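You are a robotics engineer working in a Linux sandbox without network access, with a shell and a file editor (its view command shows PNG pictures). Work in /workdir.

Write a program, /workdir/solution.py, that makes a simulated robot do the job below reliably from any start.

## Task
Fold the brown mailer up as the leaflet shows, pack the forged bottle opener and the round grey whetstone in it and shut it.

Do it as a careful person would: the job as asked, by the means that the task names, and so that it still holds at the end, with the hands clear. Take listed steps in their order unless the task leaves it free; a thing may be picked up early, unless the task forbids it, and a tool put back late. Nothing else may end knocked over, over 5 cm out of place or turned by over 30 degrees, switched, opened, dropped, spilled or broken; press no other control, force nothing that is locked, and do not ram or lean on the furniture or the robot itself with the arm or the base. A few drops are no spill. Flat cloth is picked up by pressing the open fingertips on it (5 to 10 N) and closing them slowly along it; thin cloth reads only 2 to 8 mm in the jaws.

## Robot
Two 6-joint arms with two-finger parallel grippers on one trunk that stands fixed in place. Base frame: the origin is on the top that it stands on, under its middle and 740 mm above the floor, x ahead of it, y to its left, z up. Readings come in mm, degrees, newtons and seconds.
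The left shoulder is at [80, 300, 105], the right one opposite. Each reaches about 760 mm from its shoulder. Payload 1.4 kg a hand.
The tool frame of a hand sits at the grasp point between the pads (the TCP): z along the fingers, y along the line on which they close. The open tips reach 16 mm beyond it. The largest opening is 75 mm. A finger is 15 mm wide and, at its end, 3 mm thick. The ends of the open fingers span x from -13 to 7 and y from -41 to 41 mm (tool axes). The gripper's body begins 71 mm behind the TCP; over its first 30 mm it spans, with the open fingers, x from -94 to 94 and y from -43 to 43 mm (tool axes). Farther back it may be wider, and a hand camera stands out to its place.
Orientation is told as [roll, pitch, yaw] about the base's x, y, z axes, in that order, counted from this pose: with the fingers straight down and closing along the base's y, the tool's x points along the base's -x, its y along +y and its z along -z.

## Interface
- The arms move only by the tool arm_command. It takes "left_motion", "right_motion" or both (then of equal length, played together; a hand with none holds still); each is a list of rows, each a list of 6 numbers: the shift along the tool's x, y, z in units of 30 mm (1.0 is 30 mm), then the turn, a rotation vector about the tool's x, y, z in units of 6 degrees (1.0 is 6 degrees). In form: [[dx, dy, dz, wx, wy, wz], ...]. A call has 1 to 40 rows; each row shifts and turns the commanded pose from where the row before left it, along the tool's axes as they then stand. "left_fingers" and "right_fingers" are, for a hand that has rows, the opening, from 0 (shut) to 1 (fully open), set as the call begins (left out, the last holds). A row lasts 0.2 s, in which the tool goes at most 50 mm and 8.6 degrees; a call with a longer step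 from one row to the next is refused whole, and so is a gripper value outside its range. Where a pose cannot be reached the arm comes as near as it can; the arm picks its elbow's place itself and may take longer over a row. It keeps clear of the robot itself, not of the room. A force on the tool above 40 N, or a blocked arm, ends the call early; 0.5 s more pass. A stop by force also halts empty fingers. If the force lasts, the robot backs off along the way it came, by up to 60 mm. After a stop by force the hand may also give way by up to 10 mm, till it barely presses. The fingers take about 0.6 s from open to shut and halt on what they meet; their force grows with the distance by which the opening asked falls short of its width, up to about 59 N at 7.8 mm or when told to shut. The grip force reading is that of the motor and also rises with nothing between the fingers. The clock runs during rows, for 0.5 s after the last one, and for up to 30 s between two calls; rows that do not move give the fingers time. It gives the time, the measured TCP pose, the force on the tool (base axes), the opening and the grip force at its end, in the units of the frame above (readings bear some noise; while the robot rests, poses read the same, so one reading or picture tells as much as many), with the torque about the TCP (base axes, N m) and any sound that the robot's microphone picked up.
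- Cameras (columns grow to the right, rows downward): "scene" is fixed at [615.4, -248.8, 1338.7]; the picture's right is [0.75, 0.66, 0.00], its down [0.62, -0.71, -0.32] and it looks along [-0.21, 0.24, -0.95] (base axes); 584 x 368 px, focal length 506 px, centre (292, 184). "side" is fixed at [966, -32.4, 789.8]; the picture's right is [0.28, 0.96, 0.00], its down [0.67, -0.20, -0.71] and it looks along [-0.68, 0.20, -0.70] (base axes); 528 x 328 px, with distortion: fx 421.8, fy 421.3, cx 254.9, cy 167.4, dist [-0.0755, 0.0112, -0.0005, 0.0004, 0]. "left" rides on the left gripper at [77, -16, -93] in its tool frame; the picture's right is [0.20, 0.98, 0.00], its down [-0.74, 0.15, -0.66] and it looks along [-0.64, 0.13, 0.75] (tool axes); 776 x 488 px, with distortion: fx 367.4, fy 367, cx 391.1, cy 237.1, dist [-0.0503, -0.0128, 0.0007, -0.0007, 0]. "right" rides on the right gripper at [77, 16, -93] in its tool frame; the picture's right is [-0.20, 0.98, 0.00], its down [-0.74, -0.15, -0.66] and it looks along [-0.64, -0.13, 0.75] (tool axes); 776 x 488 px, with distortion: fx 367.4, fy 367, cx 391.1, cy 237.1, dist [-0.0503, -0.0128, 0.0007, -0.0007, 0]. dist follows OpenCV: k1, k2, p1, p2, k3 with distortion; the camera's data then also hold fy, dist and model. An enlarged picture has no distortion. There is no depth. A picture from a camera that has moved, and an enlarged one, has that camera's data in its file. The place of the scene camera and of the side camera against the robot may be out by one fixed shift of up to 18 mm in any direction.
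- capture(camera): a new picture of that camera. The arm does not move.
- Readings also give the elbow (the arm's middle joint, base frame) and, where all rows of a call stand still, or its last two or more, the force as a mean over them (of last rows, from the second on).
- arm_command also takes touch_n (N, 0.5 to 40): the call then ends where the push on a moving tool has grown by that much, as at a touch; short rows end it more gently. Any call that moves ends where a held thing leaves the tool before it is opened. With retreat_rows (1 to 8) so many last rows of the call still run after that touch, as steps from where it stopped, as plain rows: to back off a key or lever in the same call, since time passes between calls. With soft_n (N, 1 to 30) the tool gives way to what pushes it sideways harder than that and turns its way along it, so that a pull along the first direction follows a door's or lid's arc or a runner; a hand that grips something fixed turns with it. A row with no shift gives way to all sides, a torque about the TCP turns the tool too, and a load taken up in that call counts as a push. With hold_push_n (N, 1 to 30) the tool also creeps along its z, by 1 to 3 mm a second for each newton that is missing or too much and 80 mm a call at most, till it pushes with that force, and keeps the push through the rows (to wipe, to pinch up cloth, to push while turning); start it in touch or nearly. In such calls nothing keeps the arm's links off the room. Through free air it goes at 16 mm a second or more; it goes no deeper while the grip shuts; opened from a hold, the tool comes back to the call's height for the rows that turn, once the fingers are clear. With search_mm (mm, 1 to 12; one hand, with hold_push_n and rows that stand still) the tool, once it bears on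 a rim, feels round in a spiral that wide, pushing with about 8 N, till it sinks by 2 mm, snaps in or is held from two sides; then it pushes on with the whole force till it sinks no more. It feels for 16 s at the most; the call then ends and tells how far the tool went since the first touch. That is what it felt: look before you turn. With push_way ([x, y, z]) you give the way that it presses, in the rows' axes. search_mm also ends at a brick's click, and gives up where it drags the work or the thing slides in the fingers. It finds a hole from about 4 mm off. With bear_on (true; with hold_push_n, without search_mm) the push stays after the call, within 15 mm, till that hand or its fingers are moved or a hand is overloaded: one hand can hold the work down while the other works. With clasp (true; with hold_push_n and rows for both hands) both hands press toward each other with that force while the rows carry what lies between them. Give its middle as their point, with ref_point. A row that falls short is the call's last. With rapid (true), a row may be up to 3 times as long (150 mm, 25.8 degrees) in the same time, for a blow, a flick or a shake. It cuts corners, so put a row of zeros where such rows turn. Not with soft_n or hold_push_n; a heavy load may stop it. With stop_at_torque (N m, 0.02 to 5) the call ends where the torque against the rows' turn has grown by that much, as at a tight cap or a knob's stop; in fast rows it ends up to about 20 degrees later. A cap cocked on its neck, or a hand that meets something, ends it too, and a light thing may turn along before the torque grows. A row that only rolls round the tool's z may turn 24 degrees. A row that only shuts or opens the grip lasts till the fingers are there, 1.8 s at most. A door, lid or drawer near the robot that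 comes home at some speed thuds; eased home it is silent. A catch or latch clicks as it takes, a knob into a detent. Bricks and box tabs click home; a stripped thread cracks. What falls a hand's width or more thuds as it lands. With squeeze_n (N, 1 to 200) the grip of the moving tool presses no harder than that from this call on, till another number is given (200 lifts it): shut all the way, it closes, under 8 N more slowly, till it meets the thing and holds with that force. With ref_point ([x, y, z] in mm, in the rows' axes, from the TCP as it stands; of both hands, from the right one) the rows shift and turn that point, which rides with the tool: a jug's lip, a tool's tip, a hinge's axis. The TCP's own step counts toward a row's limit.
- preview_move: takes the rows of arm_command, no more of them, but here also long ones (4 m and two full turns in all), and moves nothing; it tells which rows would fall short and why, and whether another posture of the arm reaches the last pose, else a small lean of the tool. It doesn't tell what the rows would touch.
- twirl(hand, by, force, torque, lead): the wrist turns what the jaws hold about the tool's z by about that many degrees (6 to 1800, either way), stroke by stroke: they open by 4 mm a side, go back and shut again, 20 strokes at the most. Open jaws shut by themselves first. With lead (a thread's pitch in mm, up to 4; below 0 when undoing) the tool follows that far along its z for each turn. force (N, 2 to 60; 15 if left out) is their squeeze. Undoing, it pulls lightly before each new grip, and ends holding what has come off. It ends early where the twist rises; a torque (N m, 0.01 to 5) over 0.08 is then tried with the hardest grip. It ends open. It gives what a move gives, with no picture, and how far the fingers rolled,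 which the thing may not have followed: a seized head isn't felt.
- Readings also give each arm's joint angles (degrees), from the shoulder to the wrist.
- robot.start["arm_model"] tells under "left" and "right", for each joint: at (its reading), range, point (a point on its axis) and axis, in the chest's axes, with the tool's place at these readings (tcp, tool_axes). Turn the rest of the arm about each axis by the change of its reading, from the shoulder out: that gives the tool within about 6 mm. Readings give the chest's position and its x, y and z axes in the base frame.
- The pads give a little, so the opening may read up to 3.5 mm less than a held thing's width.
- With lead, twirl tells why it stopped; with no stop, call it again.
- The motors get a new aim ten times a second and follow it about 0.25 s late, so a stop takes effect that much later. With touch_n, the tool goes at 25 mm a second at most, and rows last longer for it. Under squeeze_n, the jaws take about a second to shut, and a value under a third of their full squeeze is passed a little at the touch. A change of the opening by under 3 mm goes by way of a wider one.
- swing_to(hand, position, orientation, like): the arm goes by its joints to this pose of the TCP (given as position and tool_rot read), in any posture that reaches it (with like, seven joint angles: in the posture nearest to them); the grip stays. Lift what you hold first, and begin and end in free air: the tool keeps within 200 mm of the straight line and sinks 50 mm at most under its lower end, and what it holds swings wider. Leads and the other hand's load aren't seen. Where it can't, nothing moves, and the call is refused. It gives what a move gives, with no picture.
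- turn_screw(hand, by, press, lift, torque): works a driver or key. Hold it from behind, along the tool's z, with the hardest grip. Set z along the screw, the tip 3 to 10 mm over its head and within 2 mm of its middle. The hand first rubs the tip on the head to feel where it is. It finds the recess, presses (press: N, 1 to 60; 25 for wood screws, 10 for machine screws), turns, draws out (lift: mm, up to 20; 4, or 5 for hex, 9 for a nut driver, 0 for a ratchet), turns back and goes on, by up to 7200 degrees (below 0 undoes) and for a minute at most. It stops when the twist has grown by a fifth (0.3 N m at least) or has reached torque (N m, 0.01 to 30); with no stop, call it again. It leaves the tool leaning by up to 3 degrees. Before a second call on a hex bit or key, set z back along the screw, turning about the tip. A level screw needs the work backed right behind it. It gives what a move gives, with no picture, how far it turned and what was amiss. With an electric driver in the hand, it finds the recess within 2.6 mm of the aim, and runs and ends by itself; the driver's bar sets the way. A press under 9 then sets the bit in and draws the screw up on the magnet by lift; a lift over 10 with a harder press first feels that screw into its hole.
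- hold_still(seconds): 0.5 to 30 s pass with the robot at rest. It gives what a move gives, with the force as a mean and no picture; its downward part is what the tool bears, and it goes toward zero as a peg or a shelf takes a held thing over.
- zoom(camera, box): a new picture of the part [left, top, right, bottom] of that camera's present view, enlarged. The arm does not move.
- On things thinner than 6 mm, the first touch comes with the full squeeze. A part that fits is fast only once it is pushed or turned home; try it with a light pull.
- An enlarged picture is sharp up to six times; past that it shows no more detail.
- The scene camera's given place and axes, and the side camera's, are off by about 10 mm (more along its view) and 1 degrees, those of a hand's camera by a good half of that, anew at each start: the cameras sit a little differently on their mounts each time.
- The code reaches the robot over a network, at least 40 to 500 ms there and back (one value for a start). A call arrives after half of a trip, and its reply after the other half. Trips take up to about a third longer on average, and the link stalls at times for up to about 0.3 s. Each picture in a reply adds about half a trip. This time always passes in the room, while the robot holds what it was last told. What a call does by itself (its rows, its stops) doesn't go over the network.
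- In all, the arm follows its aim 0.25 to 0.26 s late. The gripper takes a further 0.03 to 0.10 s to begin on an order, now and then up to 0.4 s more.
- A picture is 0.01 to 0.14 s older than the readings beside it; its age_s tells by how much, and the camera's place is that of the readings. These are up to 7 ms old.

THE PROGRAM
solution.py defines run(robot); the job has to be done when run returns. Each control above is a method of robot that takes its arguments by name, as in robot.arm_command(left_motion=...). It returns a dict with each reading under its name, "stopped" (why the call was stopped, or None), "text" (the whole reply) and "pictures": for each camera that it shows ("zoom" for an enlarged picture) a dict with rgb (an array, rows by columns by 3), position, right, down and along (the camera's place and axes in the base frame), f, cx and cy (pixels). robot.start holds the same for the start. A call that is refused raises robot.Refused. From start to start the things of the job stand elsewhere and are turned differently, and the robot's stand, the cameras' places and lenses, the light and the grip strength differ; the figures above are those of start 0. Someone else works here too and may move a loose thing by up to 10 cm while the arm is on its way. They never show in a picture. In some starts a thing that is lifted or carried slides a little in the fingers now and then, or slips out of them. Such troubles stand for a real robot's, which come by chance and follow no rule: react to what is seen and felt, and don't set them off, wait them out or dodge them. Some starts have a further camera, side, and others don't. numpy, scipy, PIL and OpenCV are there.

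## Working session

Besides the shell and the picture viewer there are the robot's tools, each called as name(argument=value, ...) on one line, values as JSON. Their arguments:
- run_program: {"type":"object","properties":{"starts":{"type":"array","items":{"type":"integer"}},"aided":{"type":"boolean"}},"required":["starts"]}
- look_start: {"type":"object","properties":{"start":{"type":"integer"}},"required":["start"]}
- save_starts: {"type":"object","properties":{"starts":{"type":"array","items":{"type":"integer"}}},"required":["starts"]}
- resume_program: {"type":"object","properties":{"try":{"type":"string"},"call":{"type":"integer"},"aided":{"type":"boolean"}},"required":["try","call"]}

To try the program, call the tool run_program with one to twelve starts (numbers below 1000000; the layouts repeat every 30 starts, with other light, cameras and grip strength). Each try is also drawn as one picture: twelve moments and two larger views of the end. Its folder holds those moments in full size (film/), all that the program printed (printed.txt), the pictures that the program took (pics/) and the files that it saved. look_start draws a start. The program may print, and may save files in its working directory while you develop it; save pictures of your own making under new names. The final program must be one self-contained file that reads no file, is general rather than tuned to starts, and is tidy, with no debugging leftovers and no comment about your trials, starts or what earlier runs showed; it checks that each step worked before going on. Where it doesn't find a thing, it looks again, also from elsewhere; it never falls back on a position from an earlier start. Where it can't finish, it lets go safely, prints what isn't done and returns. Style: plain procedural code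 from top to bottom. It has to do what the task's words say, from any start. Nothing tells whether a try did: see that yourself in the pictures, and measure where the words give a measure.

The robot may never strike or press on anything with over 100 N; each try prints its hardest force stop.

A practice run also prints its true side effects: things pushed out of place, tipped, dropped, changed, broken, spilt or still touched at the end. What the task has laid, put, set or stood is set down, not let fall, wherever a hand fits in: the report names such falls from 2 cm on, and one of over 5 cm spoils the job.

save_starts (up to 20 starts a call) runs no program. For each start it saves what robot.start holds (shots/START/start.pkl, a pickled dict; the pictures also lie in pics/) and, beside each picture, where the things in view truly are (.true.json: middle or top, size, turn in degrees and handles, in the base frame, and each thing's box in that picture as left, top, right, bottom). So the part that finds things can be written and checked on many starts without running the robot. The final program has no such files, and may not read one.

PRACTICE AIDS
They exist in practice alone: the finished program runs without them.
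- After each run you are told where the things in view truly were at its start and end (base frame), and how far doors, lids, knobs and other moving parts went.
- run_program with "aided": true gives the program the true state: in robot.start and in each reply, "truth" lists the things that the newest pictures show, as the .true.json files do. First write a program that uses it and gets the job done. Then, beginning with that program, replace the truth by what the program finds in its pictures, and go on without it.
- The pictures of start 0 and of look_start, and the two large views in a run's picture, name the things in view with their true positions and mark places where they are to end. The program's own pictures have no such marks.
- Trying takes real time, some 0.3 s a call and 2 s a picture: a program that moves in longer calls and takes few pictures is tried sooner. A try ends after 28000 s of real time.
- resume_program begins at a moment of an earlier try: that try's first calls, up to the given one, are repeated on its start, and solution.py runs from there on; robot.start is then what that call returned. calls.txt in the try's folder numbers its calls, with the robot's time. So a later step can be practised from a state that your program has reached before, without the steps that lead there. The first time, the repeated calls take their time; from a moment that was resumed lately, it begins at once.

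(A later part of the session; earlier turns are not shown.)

```bash
cd /workdir; cat dev/arm.py dev/see.py
```

```text
# The arms: joint ranges, stiffness (N mm per radian) and link lengths.
SIDE = {"left": 1, "right": -1}
RANGE = np.array([[-148, 173], [-88, 118], [2, 175], [-88, 88], [2, 178], [-118, 118]], float)
STIFFNESS = np.array([80, 80, 80, 10, 10, 10]) * 1e3
UPPER, FORE, FORE_BEND, WRIST, TOOL = 264.0, 252.24, np.radians(13.76), 74.0, np.array([44.1, 0, 165.9])
UP, TIP = np.array([0, 0, 1.0]), np.array([0, 0, 16.0])
FINGER = [(16, -5, 5, 0, 2.5), (0, -13, 7, 0, 4.5), (-10, -24, 7, 0, 6.5), (-20, -35, 7, 0, 10),
          (-35, -52, 8, 0, 16.5), (-57, -85, 10, 0, 26)]
state = {}


def about(i, angle):
    """Rotation about the x, y or z axis, in radians."""
    m, j, k = np.eye(3), (i + 1) % 3, (i + 2) % 3
    m[j, j] = m[k, k] = np.cos(angle)
    m[k, j], m[j, k] = np.sin(angle), -np.sin(angle)
    return m


def turn_of(matrix):
    """Rotation vector in degrees."""
    return np.degrees(Rotation.from_matrix(matrix).as_rotvec())


def forward(hand, joints):
    """Place and axes of the TCP."""
    s, q = SIDE[hand], np.radians(joints)
    a, b, c = q[1], q[1] + q[2] - FORE_BEND, q[1] + q[2] + q[3]
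    swing = about(2, -s * q[0])
    wrist = swing @ [20 + UPPER * np.sin(a) + FORE * np.sin(b) + WRIST * np.sin(c), 0,
                     UPPER * np.cos(a) + FORE * np.cos(b) + WRIST * np.cos(c)] + [60, 300 * s, 105]
    axes = swing @ about(1, c) @ about(0, -s * (q[4] - np.pi / 2)) @ about(2, -s * q[5])
    return wrist + axes @ TOOL, axes


def inverse(hand, place, axes):
    """Joint angles for a pose of the TCP, and by how much they stay within reach."""
    s = SIDE[hand]
    w = place - axes @ TOOL - [60, 300 * s, 105]
    swing = np.arctan2(w[1], w[0])
    m = about(2, -swing) @ axes
    pitch = np.arctan2(m[0, 2], m[2, 2]) % (2 * np.pi)
    r, z = np.hypot(w[0], w[1]) - 20 - WRIST * np.sin(pitch), w[2] - WRIST * np.cos(pitch)
    bend = np.arccos(np.clip((r * r + z * z - UPPER ** 2 - FORE ** 2) / (2 * UPPER * FORE), -1, 1))
    lift = np.arctan2(r, z) - np.arctan2(FORE * np.sin(bend), UPPER + FORE * np.cos(bend))
    q = np.degrees([-s * swing, lift, bend + FORE_BEND, pitch - lift - bend - FORE_BEND,
                    np.pi / 2 - s * np.arcsin(np.clip(-m[1, 2], -1, 1)), -s * np.arctan2(m[1, 0], m[1, 1])])
    return q, min(np.min(q - RANGE[:, 0]), np.min(RANGE[:, 1] - q), UPPER + FORE - np.hypot(r, z))


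def jacobian(hand, joints, point):
    """Shift of a point of the tool (mm) and the tool's turn (degrees) for one degree of each joint."""
    place, axes = forward(hand, joints)
    columns = []
    for step in np.eye(6) * 0.01:
        p, r = forward(hand, joints + step)
        d = r @ axes.T
        columns.append(np.r_[p + r @ point - place - axes @ point, np.degrees([d[2, 1], d[0, 2], d[1, 0]])] / 0.01)
    return np.array(columns).T


def call(name, **arguments):
    """One call to the robot; keeps the newest readings and counts the clicks that it hears."""
    try:
        reply = getattr(state["robot"], name)(**arguments)
    except state["robot"].Refused as refusal:
        raise Stuck("a call was refused: %s" % refusal)
    if "left_position" in reply:
        state["reply"] = reply
        state["clicks"] += reply["text"].count("click")
    return reply


def joints_read(hand):
    return np.delete(np.array(state["reply"][hand + "_joint angles"], float), 2)


def joints_now(hand):
    """The joint readings, refined by the pose reading."""
    reply = state["reply"]
    axes = Rotation.from_euler("xyz", reply[hand + "_tool_rot"], degrees=True).as_matrix() @ np.diag([-1.0, 1, -1])
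    q = joints_read(hand)
    p, r = forward(hand, q)
    slope = jacobian(hand, q, np.zeros(3))
    miss = np.r_[reply[hand + "_position"] - p, turn_of(axes @ r.T)]
    weight = np.diag([1, 1, 1, 4, 4, 4]) / 0.3 ** 2
    return q + np.linalg.solve(slope.T @ weight @ slope + np.eye(6) / 0.12 ** 2, slope.T @ weight @ miss)


def offsets(hand):
    """By how much the true joint angles differ from their readings."""
    return state["belief"][3:9] if hand == "left" else state["belief"][9:15]


def box_frame():
    x, y, yaw = state["belief"][:3]
    return np.array([x, y, 0.0]), spin(UP, yaw)


def width(hand):
    return state["reply"][hand + "_width"]


def hand_pose(hand, point=TIP):
    """Where a point of the tool truly is, and the tool's axes, in the box's frame."""
    p, r = forward(hand, joints_now(hand) + offsets(hand))
    centre, frame = box_frame()
    return frame.T @ (p + r @ point - centre), frame.T @ r


def pose(place, axes, point=TIP, push=(0, 0, 0)):
    """A waypoint in the box's frame: that point of the tool at that place, pushing with that force."""
    return np.array(place, float), axes, np.array(point, float), np.array(push, float)


def pointing(z, x):
    """Tool axes with the fingers along z and the camera's side toward x."""
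    z = unit(z)
    x = unit(np.array(x, float) - z * np.dot(x, z))
    return np.stack([x, np.cross(z, x), z], 1)


def solve(hand, waypoint):
    """Joint readings at a waypoint, the extra aim that gives its push, and the room left in reach."""
    place, axes, point, push = waypoint
    centre, frame = box_frame()
    q, room = inverse(hand, centre + frame @ (place - axes @ point), frame @ axes)
    extra = np.zeros(6)
    if push.any():
        extra = np.degrees(np.degrees(jacobian(hand, q, point)[:3].T @ (frame @ push)) / STIFFNESS)
    q = q - offsets(hand)
    return q, extra, min(room, inverse(hand, *forward(hand, q + extra))[1])


def within_range(hand, waypoint, extra):
    """Joint readings for a waypoint. At the end of a joint's range the point stays in place and the tool turns."""
    q, _, room = solve(hand, waypoint)
    low, high = RANGE[:, 0] + 1 - extra, RANGE[:, 1] - 1 - extra
    if room < -25:
        raise Stuck("the %s arm cannot reach that far" % hand)
    if np.all((low < q) & (q < high)):
        return q
    place, axes = forward(hand, q)

    def miss(x):
        p, r = forward(hand, x)
        return np.r_[p - place + (r - axes) @ waypoint[2], turn_of(r @ axes.T) / 2]

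    print("   RANGE", hand, q)
    return least_squares(miss, np.clip(q, low + 0.1, high - 0.1), bounds=(low, high), xtol=1e-4).x


def trace(hand, waypoints, step, turn):
    """Joint goals and extra aims, one for each row, along straight lines through the waypoints."""
    p, r = forward(hand, state["goal"][hand] + offsets(hand))
    centre, frame = box_frame()
    p, r, had, out = frame.T @ (p - centre), frame.T @ r, state["extra"][hand], []
    for place, axes, point, push in waypoints:
        start, rotation = p + r @ point, turn_of(axes @ r.T)
        extra = solve(hand, (place, axes, point, push))[1]
        count = int(np.ceil(max(np.linalg.norm(place - start) / step, np.linalg.norm(rotation) / turn,
                                np.abs(extra - had).max() / 2.5, 1)))
        for t in np.arange(1, count + 1) / count:
            between = pose(start + t * (place - start), Rotation.from_rotvec(np.radians(rotation * t)).as_matrix() @ r, point)
            out.append((within_range(hand, between, had + t * (extra - had)), had + t * (extra - had)))
        p, r, had = place - axes @ point, axes, extra
    return out


def take_stock(hand):
    """Takes the measured pose as the commanded one, as the robot does at the start and after a stop."""
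    q = joints_now(hand)
    state["goal"][hand], state["aim"][hand] = q, forward(hand, q)
    state["extra"][hand], state["lead"][hand] = np.zeros(6), np.zeros(6)


def play(plans, fingers=None, rest=0, retries=1, **options):
    """Runs joint goals on one or both arms, leading each joint by its friction. After a jolt it goes on once."""
    fingers, count = fingers or {}, max(len(plan) for plan in plans.values())
    aims = {}
    for hand, plan in plans.items():
        plan = plan or [(state["goal"][hand], state["extra"][hand])]
        at, lead, aims[hand] = joints_now(hand), state["lead"][hand], []
        if state["extra"][hand].any():
            at = state["goal"][hand]
        for q, extra in plan + plan[-1:] * (max(count, 1) - len(plan)):
            moving = np.abs(q - at) > 0.1
            lead = np.where(moving, np.sign(q - at), lead)
            at = np.where(moving, q, at)
            aims[hand].append(np.clip(q + extra + lead * state["slack"][hand] + state["bias"][hand],
                                      RANGE[:, 0] + 0.5, RANGE[:, 1] - 0.5))
        state["goal"][hand], state["extra"][hand], state["lead"][hand] = *plan[-1], lead
    rows = {hand: [] for hand in plans}
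    for i in range(max(count, 1)):
        ends = {hand: forward(hand, aims[hand][i]) for hand in plans}
        parts = max(int(max(np.linalg.norm(ends[h][0] - state["aim"][h][0]) / 48,
                            np.linalg.norm(turn_of(state["aim"][h][1].T @ ends[h][1])) / 8.4)) + 1 for h in plans)
        for hand in plans:
            (p, r), (p1, r1) = state["aim"][hand], ends[hand]
            rotation = turn_of(r.T @ r1) / parts
            for _ in range(parts):
                rows[hand].append([float(v) for v in np.r_[r.T @ (p1 - p) / parts / 30, rotation / 6]])
                r = r @ Rotation.from_rotvec(np.radians(rotation)).as_matrix()
            state["aim"][hand] = ends[hand]
    for hand in plans:
        rows[hand] += [[0.0] * 6] * rest
    for first in range(0, len(rows[hand]), 40):
        arguments = {h + "_motion": rows[h][first:first + 40] for h in plans}
        arguments.update({h + "_fingers": float(np.clip(mm / 75, 0, 1)) for h, mm in fingers.items()})
        reply = call("arm_command", **arguments, **options)
        if reply["stopped"] or "out of reach" in reply["text"]:
            why = reply["stopped"] or "out of reach"
            nearly = all(np.linalg.norm(reply[hand + "_position"] - forward(hand, state["goal"][hand])[0]) < 14 for hand in plans)
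            plans = {hand: plans.get(hand) or [(state["goal"][hand], state["extra"][hand])] for hand in (SIDE if reply["stopped"] else plans)}
            for hand in plans:
                take_stock(hand)
            if "touch_n" in options or not reply["stopped"] and nearly:
                return
            left_go, jolted = "left the tool" in why, "passed its limit" in why
            if left_go and state["carrying"]:
                raise Stuck("the %s slipped out of the fingers" % state["carrying"][0])
            if not left_go and not (jolted and retries):
                raise Stuck("a move was stopped: " + why[:90])
            done = max(min(range(len(plan)), key=lambda i: np.abs(plan[i][0] - state["goal"][hand]).max()) for hand, plan in plans.items())
            return play({hand: plan[min(done, len(plan) - 1):] for hand, plan in plans.items()}, fingers, rest, retries - jolted, **options)


def move(hand, waypoints, opening=None, step=20, turn=6, rest=0, **options):
    """Moves one hand along straight lines; step and turn are those of a row of 0.2 s."""
    play({hand: trace(hand, waypoints, step, turn)}, None if opening is None else {hand: opening}, rest, **options)


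def swing(goals, fingers=None):
    """Moves hands through free air to lists of joint angles."""
    plans = {}
    for hand, stations in goals.items():
        q, plans[hand] = state["goal"][hand], []
        for goal in np.array(stations, float):
            count = int(np.abs((goal - q) / [5, 5, 6, 7, 7, 8]).max()) + 2
            plans[hand] += [(q + (goal - q) * t, np.zeros(6)) for t in np.arange(1, count + 1) / count]
            q = goal
    play(plans, fingers)


def travel(waypoints, fingers=None):
    """Moves hands through free air, joint by joint."""
    swing({hand: [within_range(hand, waypoint, 0) for waypoint in way] for hand, way in waypoints.items()}, fingers)


class Stuck(Exception):
    """A step that cannot be done."""


def finger_points(opening, side):
    """Corners of one finger in the tool's frame, section by section."""
    return np.array([[(x, side * (opening / 2 + y), z) for x in (x0, x1) for y in (y0, y1)] for z, x0, x1, y0, y1 in FINGER], float)


def tool_view(hand):
    """A new picture of a hand's camera, with the camera's place in the tool's frame."""
    pic = dict(call("capture", camera=hand)["pictures"][hand])
    s = SIDE[hand]
    u, _, v = np.linalg.svd([[0.2028 * s, 0.9792, 0], [-0.7390, 0.1531 * s, -0.6561], [-0.6425, 0.1331 * s, 0.7547]])
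    pic["right"], pic["down"], pic["along"] = u @ v
    pic["position"] = np.array([77.3, -15.7 * s, -93.2])
    return moved(pic, *state["mount"][hand], np.zeros(3))


def find_tip(pic, opening, side):
    """The middle of the last few pixels of a fingertip that is seen against the card."""
    tip, root = project(pic, [[3, side * (opening / 2 + 1.5), 16], [3, side * (opening / 2 + 4.5), -10]])[0]
    corner, ahead = tip.astype(int) - [60, 40], unit(tip - root)
    part = tint(cv2.GaussianBlur(pic["rgb"], (0, 0), 0.7))[corner[1]:corner[1] + 115, corner[0]:corner[0] + 120]
    warmth = cv2.GaussianBlur(part[..., 0] + part[..., 1] + part[..., 2], (0, 0), 1.0)
    level = (np.percentile(warmth, 3) + np.percentile(warmth, 60)) / 2
    blob = cv2.morphologyEx((warmth < level).astype(np.uint8), cv2.MORPH_OPEN, np.ones((5, 5), np.uint8))
    count, labels, stats, _ = cv2.connectedComponentsWithStats(blob)
    if count < 2:
        return None
    points = np.argwhere(labels == 1 + np.argmax(stats[1:, 4]))[:, ::-1]
    end = points[np.argsort(points @ ahead)[-30:]].mean(0) + corner
    size = 4
    grid = (np.stack(np.meshgrid(*[np.arange(-16 * size, 16 * size + 1) / size] * 2), -1) + end)
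    bright = sample(pic["rgb"].astype(np.float32), grid) @ np.array([0.6, 0.4, 0], np.float32)
    bright = cv2.GaussianBlur(bright, (0, 0), 2.0)
    near = np.linalg.norm(grid - end + 7 * ahead, axis=-1) < 3
    dark, light = np.median(bright[near]), np.median(bright[(grid - end) @ ahead > 7])
    if light < 1.25 * dark:
        return None
    blob = cv2.morphologyEx((bright < (dark + light) / 2).astype(np.uint8), cv2.MORPH_OPEN, np.ones((13, 13), np.uint8))
    labels = cv2.connectedComponents(blob)[1]
    points = grid[labels == np.median(labels[near])]
    return points[np.argsort(points @ ahead)[-70 * size * size:]].mean(0)


def find_mount(hand):
    """Finds how a hand's camera sits, from its open fingertips over the card."""
    state["mount"][hand] = np.eye(3), np.zeros(3)
    pic, opening = tool_view(hand), 75.0
    tips = [find_tip(pic, opening, side) for side in (-1, 1)]
    if tips[0] is None or tips[1] is None:
        return False
    marks = np.array([[TIP_MARK[0], side * (opening / 2 + TIP_MARK[1]), TIP_MARK[2]] for side in (-1, 1)])
    spread, x = np.array([0.4, 0.4, 0.4, 6, 6, 6]), np.zeros(6)

    def mount(x):
        turn = Rotation.from_rotvec(np.radians(x[:3])).as_matrix()
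        return turn, x[3:] + pic["position"] - turn @ pic["position"]

    def miss(x):
        return np.r_[(project(moved(pic, *mount(x), np.zeros(3)), marks)[0] - tips).ravel() / 0.5, x / spread]

    fit = least_squares(miss, x)
    state["mount"][hand] = mount(fit.x)
    return np.sum(fit.fun ** 2) < 60


TIP_MARK = (3.3, 1.8, 15.8)


def finger_mask(pic, opening):
    """Where the hand's own fingers are in its picture."""
    mask = np.zeros(pic["rgb"].shape[:2], np.uint8)
    for side in (-1, 1):
        sections = project(pic, finger_points(opening, side))[0]
        for a, b in zip(sections[:-1], sections[1:]):
            cv2.fillConvexPoly(mask, cv2.convexHull(np.clip(np.r_[a, b], -3000, 3000).astype(np.int32)), 1)
    mask[int(0.8 * len(mask)):] = 1
    return cv2.dilate(mask, np.ones((17, 17), np.uint8))


def doubt(place=0.0, yaw=0.0):
    """Allows that the box has moved by about that much."""
    state["spread"][:3, :3] += np.diag([place, place, yaw]) ** 2


def look(hand, loose=None, reaches=(24, 12, 6, 4, 3), share=0.35):
    """Fits the mailer in a hand's picture; corrects the box's place, the arm's offsets and the loose folds."""
    pic = tool_view(hand)
    block, q = finger_mask(pic, width(hand)), joints_now(hand)
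    own = slice(3, 9) if hand == "left" else slice(9, 15)
    change = np.abs(q - state["looked"][hand]).max()
    state["spread"][own, own] += np.eye(6) * (0.1 + 0.01 * min(change, 60)) ** 2
    state["looked"][hand] = q
    tip, axes = hand_pose(hand)
    slope, frame = np.zeros((6, 15)), box_frame()[1]
    arm = jacobian(hand, q + offsets(hand), TIP)
    slope[:3, own], slope[3:, own] = frame.T @ arm[3:], frame.T @ arm[:3]
    slope[3:, :2], slope[2, 2], slope[3:, 2] = -frame.T[:, :2], -1, -np.radians(np.cross(UP, tip))
    expected = slope @ state["spread"] @ slope.T
    sd = np.sqrt(np.diag(expected))
    fit = fit_view(moved(pic, axes, tip - axes @ TIP, np.zeros(3)), state["folds"], loose or {},
                   2 * sd[:3] + 0.5, 2 * sd[3:] + 1.5, tip, reaches, block)
    if fit is None or fit["good"] < 40 or fit["share"] < share:
        return None
    gain = state["spread"] @ slope.T @ np.linalg.inv(expected + fit["cover"][:6, :6] + np.diag([0.1] * 3 + [0.2] * 3) ** 2)
    state["belief"] += gain @ fit["change"][:6]
    state["spread"] = (np.eye(15) - gain @ slope) @ state["spread"]
    state["folds"] = fit["folds"]
    return fit


def see(hand, loose=None):
    """Looks; where the mailer isn't as expected, looks again with more doubt."""
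    fit = look(hand, loose)
    if fit is None:
        doubt(15, 5)
        fit = look(hand, {name: 2 * spread for name, spread in (loose or {}).items()}, WIDE)
    if fit is None:
        raise Stuck("the mailer does not look as it should")


def confirm(hand, name, least, loose):
    """Checks that a panel stays folded at least that far."""
    see(hand, {**loose, name: UNSURE})
    if fold(name) < least:
        raise Stuck("the %s panel stands at only %.0f degrees" % (name.rstrip("+-"), fold(name)))


def begin(robot):
    state.update(robot=robot, reply=robot.start, belief=np.zeros(15), folds={}, calibrated=set(), locked=set(), things={}, carrying=None, clicks=0,
                 spread=np.diag([15.0, 15, 2] + [0.7, 1, 1, 2.5, 2.5, 2.5] * 2) ** 2)
    state["shift"] = {camera: np.zeros(3) for camera in ("scene", "side") if camera in robot.start["pictures"]}
    state["not at"], state["ring side"] = {OPENER: [], STONE: []}, 1
    for key in ("goal", "aim", "extra", "lead", "slack", "bias", "mount", "looked"):
        state[key] = {}
    for hand in SIDE:
        q = joints_now(hand)
        state["goal"][hand], state["looked"][hand], state["aim"][hand] = q, q, forward(hand, q)
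        for key in ("extra", "lead", "bias"):
            state[key][hand] = np.zeros(6)
        state["slack"][hand] = np.array([0.33, 0.75, 0.5, 0.33, 0.5, 0.5])
        state["mount"][hand] = np.eye(3), np.zeros(3)
```

```bash
cd /workdir; cat dev/model.py dev/fit.py dev/dbg.py dev/e30.py dev/build.py
```

```text
from contextlib import suppress
from itertools import chain, product

import numpy as np
import cv2
from scipy.optimize import least_squares
from scipy.spatial import cKDTree
from scipy.spatial.transform import Rotation


def spin(axis, degrees):
    """Rotation matrix about an axis."""
    axis = np.asarray(axis, float)
    return Rotation.from_rotvec(axis / np.linalg.norm(axis) * np.radians(degrees)).as_matrix()


def unit(v):
    v = np.asarray(v, float)
    return v / np.linalg.norm(v)


def mirrored(half):
    """A whole outline from its half on the +x side."""
    return half + [(-x, y) for x, y in reversed(half)]


# The mailer's cut, lying flat: x along the box, y toward the lid. A panel has a
# parent, a point on its crease, the way it lies from that crease, and an outline.
CARD = 3.0
PANELS = {
    "base": (None, (0, 0), (0, 1), mirrored([(98.3, -52.5), (98.3, 52.5)])),
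    "front": ("base", (0, -52.5), (0, -1), mirrored([(95.2, -111.1), (95.2, -52.5)])),
    "back": ("base", (0, 52.5), (0, 1), mirrored([(95.2, 52.5), (95.2, 111.4)])),
    "lid": ("back", (0, 111.4), (0, 1), mirrored([(87.6, 111.4), (87.6, 213.3)])),
    "tuck": ("lid", (0, 213.3), (0, 1), mirrored(
        [(82.4, 213.3), (82.4, 245), (80.4, 254), (74.5, 261.5), (61.5, 265.5)])),
}
EAR = [(95.2, 55.5), (139.7, 55.8), (142.9, 58.9), (142.9, 93.2), (118.2, 107.5), (95.2, 109)]
for tag, sx in (("+", 1), ("-", -1)):
    for name, parent, crease, outline in (
            ("front ear", "front", 95.2, [(x, -y) for x, y in reversed(EAR)]),
            ("back ear", "back", 95.2, EAR),
            ("outer", "base", 98.3, [(98.3, -53.4), (157.4, -53.5), (157.4, 53.5), (98.3, 53.4)]),
            ("top", "outer" + tag, 157.4, [(157.4, -49.6), (164.1, -49.3), (164.1, 49.3), (157.4, 49.6)]),
            ("inner", "top" + tag, 164.1, [(164.1, -49.3), (220.5, -46.5), (220.5, 46.5), (164.1, 49.3)]),
            ("wing", "lid", 87.6, [(87.6, 114), (96.5, 115.3), (111.4, 124.2), (124.8, 138.6),
                                   (136.6, 157.1), (136.7, 188.3), (87.6, 206.1)])):
        PANELS[name + tag] = (parent, (sx * crease, 0), (sx, 0), [(sx * x, y) for x, y in outline][::sx])
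NAMES = list(PANELS)
SLOTS = [[(sx * 89.2, sy * 16.5), (sx * 94, sy * 16.5), (sx * 94, sy * 38.5), (sx * 89.2, sy * 38.5)][::-sx * sy]
         for sx in (1, -1) for sy in (1, -1)]
NOTCH = [(-10.8 * np.cos(a), -111.1 + 10.8 * np.sin(a)) for a in np.linspace(0.1, np.pi - 0.1, 6)]


def panel_frames(folds):
    """Each panel's turn and shift from the flat cut, for fold angles in degrees."""
    turns, shifts = np.tile(np.eye(3), (len(NAMES), 1, 1)), np.zeros((len(NAMES), 3))
    for i, name in enumerate(NAMES[1:], 1):
        parent, (px, py), (dx, dy), _ = PANELS[name]
        j, a = NAMES.index(parent), np.radians(folds.get(name, 0.0))
        k = np.array([[0, 0, -dx], [0, 0, -dy], [dx, dy, 0.0]])
        turn = np.eye(3) + np.sin(a) * k + (1 - np.cos(a)) * k @ k
        pivot = np.array([px, py, CARD / 2])
        turns[i], shifts[i] = turns[j] @ turn, shifts[j] + turns[j] @ (pivot - turn @ pivot)
    return turns, shifts


def inside(name, xy, margin=0.0):
    """Which flat points lie within a panel's outline."""
    a = np.array(PANELS[name][3], float)
    e = np.roll(a, -1, 0) - a
    n = np.stack([e[:, 1], -e[:, 0]], 1) / np.linalg.norm(e, axis=1)[:, None]
    return np.all(xy @ n.T - np.sum(a * n, 1) < margin, axis=-1)


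def edge_samples(step):
    """Points along cut edges and creases: panel, place, outward normal, panel beyond a crease or -1."""
    rows = []
    loops = [(i, PANELS[name][3] + PANELS[name][3][:1]) for i, name in enumerate(NAMES)]
    loops += [(0, slot + slot[:1]) for slot in SLOTS] + [(1, NOTCH)]
    for i, loop in loops:
        joined = [j for j, other in enumerate(NAMES) if PANELS[other][0] == NAMES[i] or PANELS[NAMES[i]][0] == other]
        for a, b in zip(np.array(loop[:-1], float), np.array(loop[1:], float)):
            length = np.linalg.norm(b - a)
            normal = np.array([b[1] - a[1], a[0] - b[0]]) / length
            count = int(round(length / step))
            for t in (np.arange(count) + 0.5) / max(count, 1):
                p = a + t * (b - a)
                beyond = [j for j in joined if inside(NAMES[j], p + 0.7 * normal)]
                if NAMES[i] != "front" or loop is NOTCH or p[1] > -110 or abs(p[0]) > 12:
                    rows.append((i, *p, *normal, beyond[0] if beyond else -1))
    rows = np.array(rows)
    return rows[:, 0].astype(int), rows[:, 1:3], rows[:, 3:5], rows[:, 5].astype(int)


def project(pic, points):
    """Pixels of points, and their depths."""
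    d = (np.asarray(points, float) - pic["position"]) @ np.stack([pic["right"], pic["down"], pic["along"]], 1)
    z = np.maximum(d[..., 2], 1e-3)
    x, y = d[..., 0] / z, d[..., 1] / z
    if "dist" in pic:
        k1, k2, p1, p2, k3 = pic["dist"]
        r2 = np.minimum(x * x + y * y, 2.2)
        k = 1 + r2 * (k1 + r2 * (k2 + r2 * k3))
        x, y = x * k + 2 * p1 * x * y + p2 * (r2 + 2 * x * x), y * k + p1 * (r2 + 2 * y * y) + 2 * p2 * x * y
    return np.stack([pic["cx"] + pic["f"] * x, pic["cy"] + pic.get("fy", pic["f"]) * y], -1), d[..., 2]


def rays(pic, pixels):
    """Directions in which pixels look."""
    k = np.array([[pic["f"], 0, pic["cx"]], [0, pic.get("fy", pic["f"]), pic["cy"]], [0, 0, 1]], float)
    xy = cv2.undistortPoints(np.asarray(pixels, float).reshape(-1, 1, 2), k, np.asarray(pic.get("dist", np.zeros(5)), float))[:, 0]
    return xy[:, :1] * pic["right"] + xy[:, 1:] * pic["down"] + pic["along"]


def moved(pic, turn, shift, about):
    """The picture with its camera turned about a point and shifted."""
    out = dict(pic)
    out["position"] = about + turn @ (pic["position"] - about) + shift
    for key in ("right", "down", "along"):
        out[key] = turn @ pic[key]
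    return out


def sample(image, uv):
    """Values of an image at pixels of any shape."""
    flat = uv.reshape(-1, uv.shape[-2], 2).astype(np.float32)
    out = cv2.remap(image, flat[..., 0], flat[..., 1], cv2.INTER_LINEAR, borderMode=cv2.BORDER_REPLICATE)
    return out.reshape(uv.shape[:-1] + image.shape[2:])


def tint(rgb):
    """Log brightness and two log colour ratios."""
    g = np.log(rgb.astype(np.float32) + 6)
    return np.stack([g.mean(-1), g[..., 0] - g[..., 1], g[..., 1] - g[..., 2]], -1)


EDGES = edge_samples(4.0)
# A fold with this spread is sought at all angles from flat to square.
UNSURE = 40
WIDE = (40, 24, 12, 6, 4, 3)


def hidden(eye, points, own, turns, shifts):
    """Which points (box frame) lie behind some panel other than their own."""
    out = np.zeros(len(points), bool)
    for i, name in enumerate(NAMES):
        e, p = (eye - shifts[i]) @ turns[i], (points - shifts[i]) @ turns[i]
        for level in (0.4, CARD - 0.4):
            t = (level - e[2]) / np.where(np.abs(p[:, 2] - e[2]) < 1e-6, 1e-6, p[:, 2] - e[2])
            hit = e[:2] + t[:, None] * (p[:, :2] - e[:2])
            out |= (own != i) & (t > 0) & (t < 1) & inside(name, hit, 0.3) & (np.abs(p[:, 2] - level) > 2)
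    return out


def outlines(eye, folds):
    """The edges that show from a place: panel, point and outward normal in the flat cut, and kind
    (0 a rim, 1 a flat crease, 2 a bent one)."""
    panel, xy, normal, beyond = EDGES
    turns, shifts = panel_frames(folds)
    eyes = np.einsum("nji,nj->ni", turns, eye - shifts)
    inner = eyes[:, 2] > CARD / 2
    bend = np.array([folds.get(name, 0.0) for name in NAMES])[np.maximum(panel, beyond)] * (beyond >= 0)
    mitre = CARD / 2 * np.tan(np.radians(np.minimum(bend, 100)) / 2) * np.where(inner[panel], -1, 1)
    near = np.c_[xy + normal * mitre[:, None], CARD * inner[panel]]
    alike = inner[panel] == inner[beyond]
    kind = np.where((beyond >= 0) & alike, 1 + (np.abs(bend) > 20), 0)
    keep = (beyond < 0) | alike | ~inner[panel]
    sight = eyes[panel] - near
    thick = (beyond < 0) & (np.sum(sight[:, :2] * normal, 1) > 0.3 * np.linalg.norm(sight, axis=1))
    far = near * [1, 1, -1] + [0, 0, CARD]
    panel, flat, normal, kind = (np.concatenate([a[keep], b[thick]]) for a, b in ((panel, panel), (near, far), (normal, normal), (kind, kind)))
    shown = ~hidden(eye, np.einsum("nij,nj->ni", turns[panel], flat) + shifts[panel], panel, turns, shifts)
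    return panel[shown], flat[shown], normal[shown], kind[shown]


def fit_edges(pic, colour, block, folds, keys, about, spread, x, reaches):
    """Draws the model onto the nearest edges; x holds the camera's turn and shift and the changes of the named folds."""
    height, width = colour.shape[:2]

    def guess(x):
        turn = Rotation.from_rotvec(np.radians(x[:3])).as_matrix()
        return moved(pic, turn, x[3:6], about), {**folds, **{k: folds.get(k, 0) + d for k, d in zip(keys, x[6:])}}

    def place(x, flat, index):
        cam, f = guess(x)
        turns, shifts = panel_frames(f)
        return project(cam, np.einsum("nij,nj->ni", turns[index], flat) + shifts[index])

    brown = None
    for reach in reaches:
        cam, f = guess(x)
        panel, flat, normal, kind = outlines(cam["position"], f)
        uv, depth = place(x, flat, panel)
        along = place(x, flat + np.c_[-normal[:, 1], normal[:, 0], 0 * depth], panel)[0] - uv
        inward = place(x, flat - np.c_[normal, 0 * depth], panel)[0] - uv
        across = np.stack([along[:, 1], -along[:, 0]], 1) / (np.linalg.norm(along, axis=1)[:, None] + 1e-9)
        across *= -np.sign(np.sum(across * inward, 1))[:, None]
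        scale = -np.sum(across * inward, 1)
        ok = (depth > 30) & (uv[:, 0] > 3) & (uv[:, 0] < width - 4) & (uv[:, 1] > 3) & (uv[:, 1] < height - 4)
        ok &= (scale > 0.05 * pic["f"] / np.maximum(depth, 1)) & (sample(block, np.clip(uv, -9, 2000)[None])[0] == 0)
        if ok.sum() < 12:
            return None
        index, flat, uv, across, scale, kind = panel[ok], flat[ok], uv[ok], across[ok], scale[ok], kind[ok, None]
        steps = np.arange(-reach - 8, reach + 8.1, 1.0)
        line = sample(colour, uv[:, None] + across[:, None] * steps[None, :, None])
        if brown is None or reach < 20:
            within = sample(colour, (uv - across * np.minimum(8 * scale, 25)[:, None])[None])[0]
            warm = within[within[:, 1] > 0.02]
            if len(warm) < 8:
                return None
            warm = warm[warm[:, 1] + warm[:, 2] >= np.percentile(warm[:, 1] + warm[:, 2], 40)]
            brown = np.median(warm, 0)
        like = np.clip(1.3 - np.hypot((line[..., 1] - brown[1]) / 0.16, (line[..., 2] - brown[2]) / 0.22), 0, 1)
        like *= np.clip((line[..., 0] - brown[0] + 1.3) / 0.4, 0, 1)
        n = 2 * reach + 1

        def mean(a, lo, hi):
            return np.mean([a[:, 8 + k:8 + k + n] for k in range(lo, hi + 1)], 0)

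        wide = 7 if reach > 15 else 3
        card_in, card_out = mean(like, -wide, -1), mean(like, 1, wide)
        jump = mean(line, 1, 1) - mean(line, -1, -1)
        sharp = np.sqrt(jump[..., 0] ** 2 + 2 * jump[..., 1] ** 2 + 2 * jump[..., 2] ** 2)
        valley = np.minimum(mean(line[..., 0], -8, -5), mean(line[..., 0], 5, 8)) - mean(line[..., 0], -1, 1)
        rim = np.clip(card_in - card_out, 0, 1) if reach > 15 else np.minimum(sharp * 4, 1 + sharp / 4) * card_in
        crease = np.where(kind == 2, np.minimum(sharp * 6, 1 + sharp / 4), np.clip(valley * 12, 0, 2)) * card_in * card_out
        score, offsets = np.where(kind == 0, rim, crease), steps[8:8 + n]
        best = np.argmax(score * np.exp(-0.5 * (offsets / reach) ** 2), 1)
        rows = np.arange(len(best))
        a, b, c = (score[rows, np.clip(best + k, 0, n - 1)] for k in (-1, 0, 1))
        found = offsets[best] + np.clip(0.5 * (a - c) / np.minimum(a - 2 * b + c, -1e-6), -0.5, 0.5)
        weight = np.clip((b - 0.2) / 0.5, 0, 1) * (best > 0) * (best < n - 1) * np.where(kind[:, 0] == 0, 1.0, 0.25)
        target = uv + across * found[:, None]
        for tight in (0.6, 0.35, 0.25):
            now = place(x, flat, index)[0]
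            miss = np.sum((target - now) * across, 1)
            slope = np.stack([np.sum((place(x + 0.05 * e, flat, index)[0] - now) * across, 1) / 0.05 for e in np.eye(len(x))], 1)
            noise = max(tight * reach, 1.0)
            w = weight / (1 + (miss / noise) ** 2) ** 2 / (2.5 * noise) ** 2
            info = slope.T @ (slope * w[:, None]) + np.diag(1 / spread ** 2)
            x = x + np.linalg.solve(info, slope.T @ (w * miss) - x / spread ** 2)
    cam, f = guess(x)
    good = (np.abs(miss) < 1.5) & (weight > 0.1)
    return {"camera": cam, "folds": f, "change": x, "cover": np.linalg.inv(info), "sd": np.sqrt(np.diag(np.linalg.inv(info))), "good": int(good.sum()),
            "merit": good.sum() - 0.3 * (~good).sum() - 2 * np.sum((x / spread) ** 2), "share": good.mean(), "seen": np.bincount(index, minlength=len(NAMES)),
            "hits": np.bincount(index[good], minlength=len(NAMES)), "marks": (now, good)}


def fit_view(pic, folds, loose, turn_sd, shift_sd, about, reaches, block):
    """Fits a camera (given in the box's frame) and the loose folds {name: spread} to a picture, from several first guesses."""
    colour = tint(cv2.GaussianBlur(pic["rgb"], (0, 0), 0.8))
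    spread = np.concatenate([np.broadcast_to(turn_sd, 3), np.broadcast_to(shift_sd, 3), list(loose.values())])
    fits, steps = [], np.diag(spread)

    def attempt(x, reaches):
        fit = fit_edges(pic, colour, block, folds, list(loose), about, spread, x, reaches)
        fits.extend([fit] if fit else [])
        return max(fits, key=lambda fit: fit["merit"], default=None)

    best = attempt(0 * spread, reaches)
    if best is None or best["share"] < 0.8:
        for step in (steps[3], -steps[3], steps[4], -steps[4]):
            best = attempt(step, reaches)
    for i in range(6, len(spread) if best else 0):
        if spread[i] >= UNSURE:
            for angle in np.arange(0, 100, 12) - folds.get(list(loose)[i - 6], 0):
                best = attempt(np.where(steps[i], angle, best["change"]), (12, 6, 4, 3))
        elif best["share"] < 0.8:
            for step in (steps[i], -steps[i]):
                best = attempt(best["change"] + step, (12, 6, 4, 3))
    return best


# ---- development only ----
import os, builtins, pickle, copy, base64, zlib, time as _time
np.set_printoptions(precision=1, suppress=True, linewidth=220)
_LOG = open('log.txt', 'w'); _D = {'n': 0, 'log': [], 'truth': {}, 'looks': 0}
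def print(*a): builtins.print(*a, file=_LOG, flush=True)
def _note(r):
    for t in r.get('truth') or []: _D['truth'][t['name'].replace('brown mailer ', '')] = dict(t, n=_D['n'])
_call = call
def call(name, **a):
    r = _call(name, **a); _D['n'] += 1; _note(r)
    rem = [l for l in r['text'].split('\n') if l and not l.startswith(('stops so far', 'time', 'left_', 'right_', 'chest', 'left joints', 'right joints'))] if name == 'arm_command' else []
    if rem: print('   REMARK', _D['n'], rem)
    _D['log'].append([_D['n'], name, {k: v for k, v in r.items() if k != 'pictures'}, snap()])
    if len(_D['log']) % 10 == 0: dump()
    return r
def snap(): return copy.deepcopy({k: v for k, v in state.items() if k != 'robot'} | {'reply': {k: v for k, v in state['reply'].items() if k not in ('pictures', 'truth', 'arm_model')}})
def dump(): pickle.dump(_D['log'], open('log.pkl', 'wb'))
TN = {'front wall': 'front', 'back wall': 'back', 'lid': 'lid', 'tuck flap': 'tuck'}
for _s, _t in (('right', '+'), ('left', '-')):
    for _a, _b in (('outer wall', 'outer'), ('wall top', 'top'), ('inner wall', 'inner'), ('front ear', 'front ear'), ('back ear', 'back ear'), ('lid wing', 'wing')):
        TN[_s + ' ' + _a] = _b + _t
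def true_folds(): return {TN[k]: t['now'] for k, t in _D['truth'].items() if k in TN}
def true_box(): b = _D['truth']['brown mailer']; return np.array([*b['centre'][:2], b['yaw']])
def say(tag='', *hands):
    out = [tag, '#%d' % _D['n'], 't%.0f' % state['reply']['time']]
    for h in hands:
        p, r = hand_pose(h); out += [h[0].upper(), p.round().astype(int), 'w%.0f' % width(h), 'off', (p - hand_goal(h)).round().astype(int)]
    if 'brown mailer' in _D['truth']:
        b = _D['truth']['brown mailer']
        out += ['| box', true_box().astype(int), b['centre'][2], b['tilt'], ' '.join('%s%s=%.0f' % ('' if t['n'] == _D['n'] else '~', TN[k].replace('front ear', 'fe').replace('back ear', 'be'), t['now']) for k, t in _D['truth'].items() if k in TN and abs(t['now']) > 0.9)]
    print(*out)
def mark(name): _D['log'][-1][3] = snap(); print('MARK', name, _D['n']); dump()
def restore(robot, blob):
    _D['n'], s, _D['truth'] = pickle.loads(zlib.decompress(base64.b64decode(blob))); state.update({'clicks': 0, 'locked': set(), **s}); state['robot'] = robot
_look = look
def look(hand, *a, **k):
    fit = _look(hand, *a, **k)
    _D['log'][-1][3] = snap()
    if fit is None: print('   look', hand, _D['n'], 'FAILED'); return None
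    im = fit['camera']['rgb'][:, :, ::-1].copy()
    for u, g in zip(*fit['marks']): cv2.circle(im, (int(round(u[0] * 16)), int(round(u[1] * 16))), 18, (0, 255, 0) if g else (0, 0, 255), -1, cv2.LINE_AA, 4)
    cv2.putText(im, '%d %s' % (_D['n'], hand), (5, 24), 0, 0.8, (0, 255, 255), 2); cv2.imwrite('fit_%03d.jpg' % _D['n'], im)
    loose = (a[0] if a else k.get('loose')) or {}
    print('   look', hand, _D['n'], 'good', fit['good'], '%.2f' % fit['share'], 'chg', fit['change'][:6], 'box', state['belief'][:3], 'dq', offsets(hand), ' '.join('%s=%.0f(%.0f)' % (n, fit['folds'][n], s) for n, s in zip(loose, fit['sd'][6:])))
    return fit
def shot(*a, **k): pass
def force(h):
    q = joints_now(h); dq = state['goal'][h] + state['extra'][h] - q
    return box_frame()[1].T @ np.linalg.lstsq(np.degrees(jacobian(h, q, TIP)[:3]).T[:5] / STIFFNESS[:5, None], np.radians(dq)[:5], rcond=None)[0]
def fine(t):
    F = true_folds()
    if 'top' + t in F: print('       ', ' '.join('%s=%.1f' % (k, F[k + t]) for k in ('outer', 'top', 'inner')), 'grip', state['reply'][HAND[1 if t == '+' else -1] + '_grip_force'], state['reply'][HAND[1 if t == '+' else -1] + '_width'])
def things_true():
    return ' '.join('%s %s z%d t%d'%(k[-6:],np.r_[t['centre'][:2],t['yaw']].astype(int),t['centre'][2],t.get('tilt',0)) for k,t in _D['truth'].items() if k[-6:] in('opener','tstone'))
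FROM,TO=None,99
def trial():
    for i in range(state.get('step',0) if FROM is None else FROM,min(TO,len(STEPS))):
        ok=attempt(*STEPS[i][1:])
        if not ok: print('Not done:',STEPS[i][0]); return
        state['step']=i+1; say('DONE '+STEPS[i][0]); print('    ',things_true(),state['things']); mark('s%d'%(i+1))
"""build.py EXPERIMENT [RUN:CALL|RUN:MARK ...]: assembles a development solution.py"""
import sys,base64,zlib,os,pickle,glob,re
parts=['model','fit','arm','see']+[p for p in('find','job','fold','carry','pack','main') if os.path.exists(f'/workdir/dev/{p}.py')]+['dbg',sys.argv[1]]
s=''.join(open(f'/workdir/dev/{p}.py').read() for p in parts); B=[]
for a in sys.argv[2:]:
    r,c=a.split(':')
    for d in sorted(glob.glob(f'/workdir/runs/{int(r):03d}_*' if r.isdigit() else '/workdir/runs/'+r)):
        m=[c] if c.isdigit() else re.findall(r'MARK %s (\d+)'%c,open(d+'/log.txt').read())
        if not m: continue
        L=[l for l in pickle.load(open(d+'/log.pkl','rb')) if l[0]<=int(m[-1])]; T={}
        for l in L:
            for t in l[2].get('truth') or []: T[t['name'].replace('brown mailer ','')]=dict(t,n=l[0])
        R=L[-1][3]['reply']; print(os.path.basename(d),'call',L[-1][0],L[-1][1])
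        B.append((list(map(float,[*R['left_elbow'],*R['right_elbow'],*R['left_position'],*R['right_position']])),base64.b64encode(zlib.compress(pickle.dumps((L[-1][0],L[-1][3],T)))).decode()))
s+='\nBLOB=%r\n'%B
s+='''
def run(robot):
    try:
        if BLOB:
            R=robot.start; k=np.r_[R['left_elbow'],R['right_elbow'],R['left_position'],R['right_position']] if 'left_elbow' in R else 0
            restore(robot,min(BLOB,key=lambda b:np.abs(np.array(b[0])-k).sum())[1])
        else: begin(robot); _note(robot.start)
        trial()
    except Exception:
        import traceback; print(traceback.format_exc()[-700:])
    dump()
'''
open('/workdir/solution.py','w').write(s)
```

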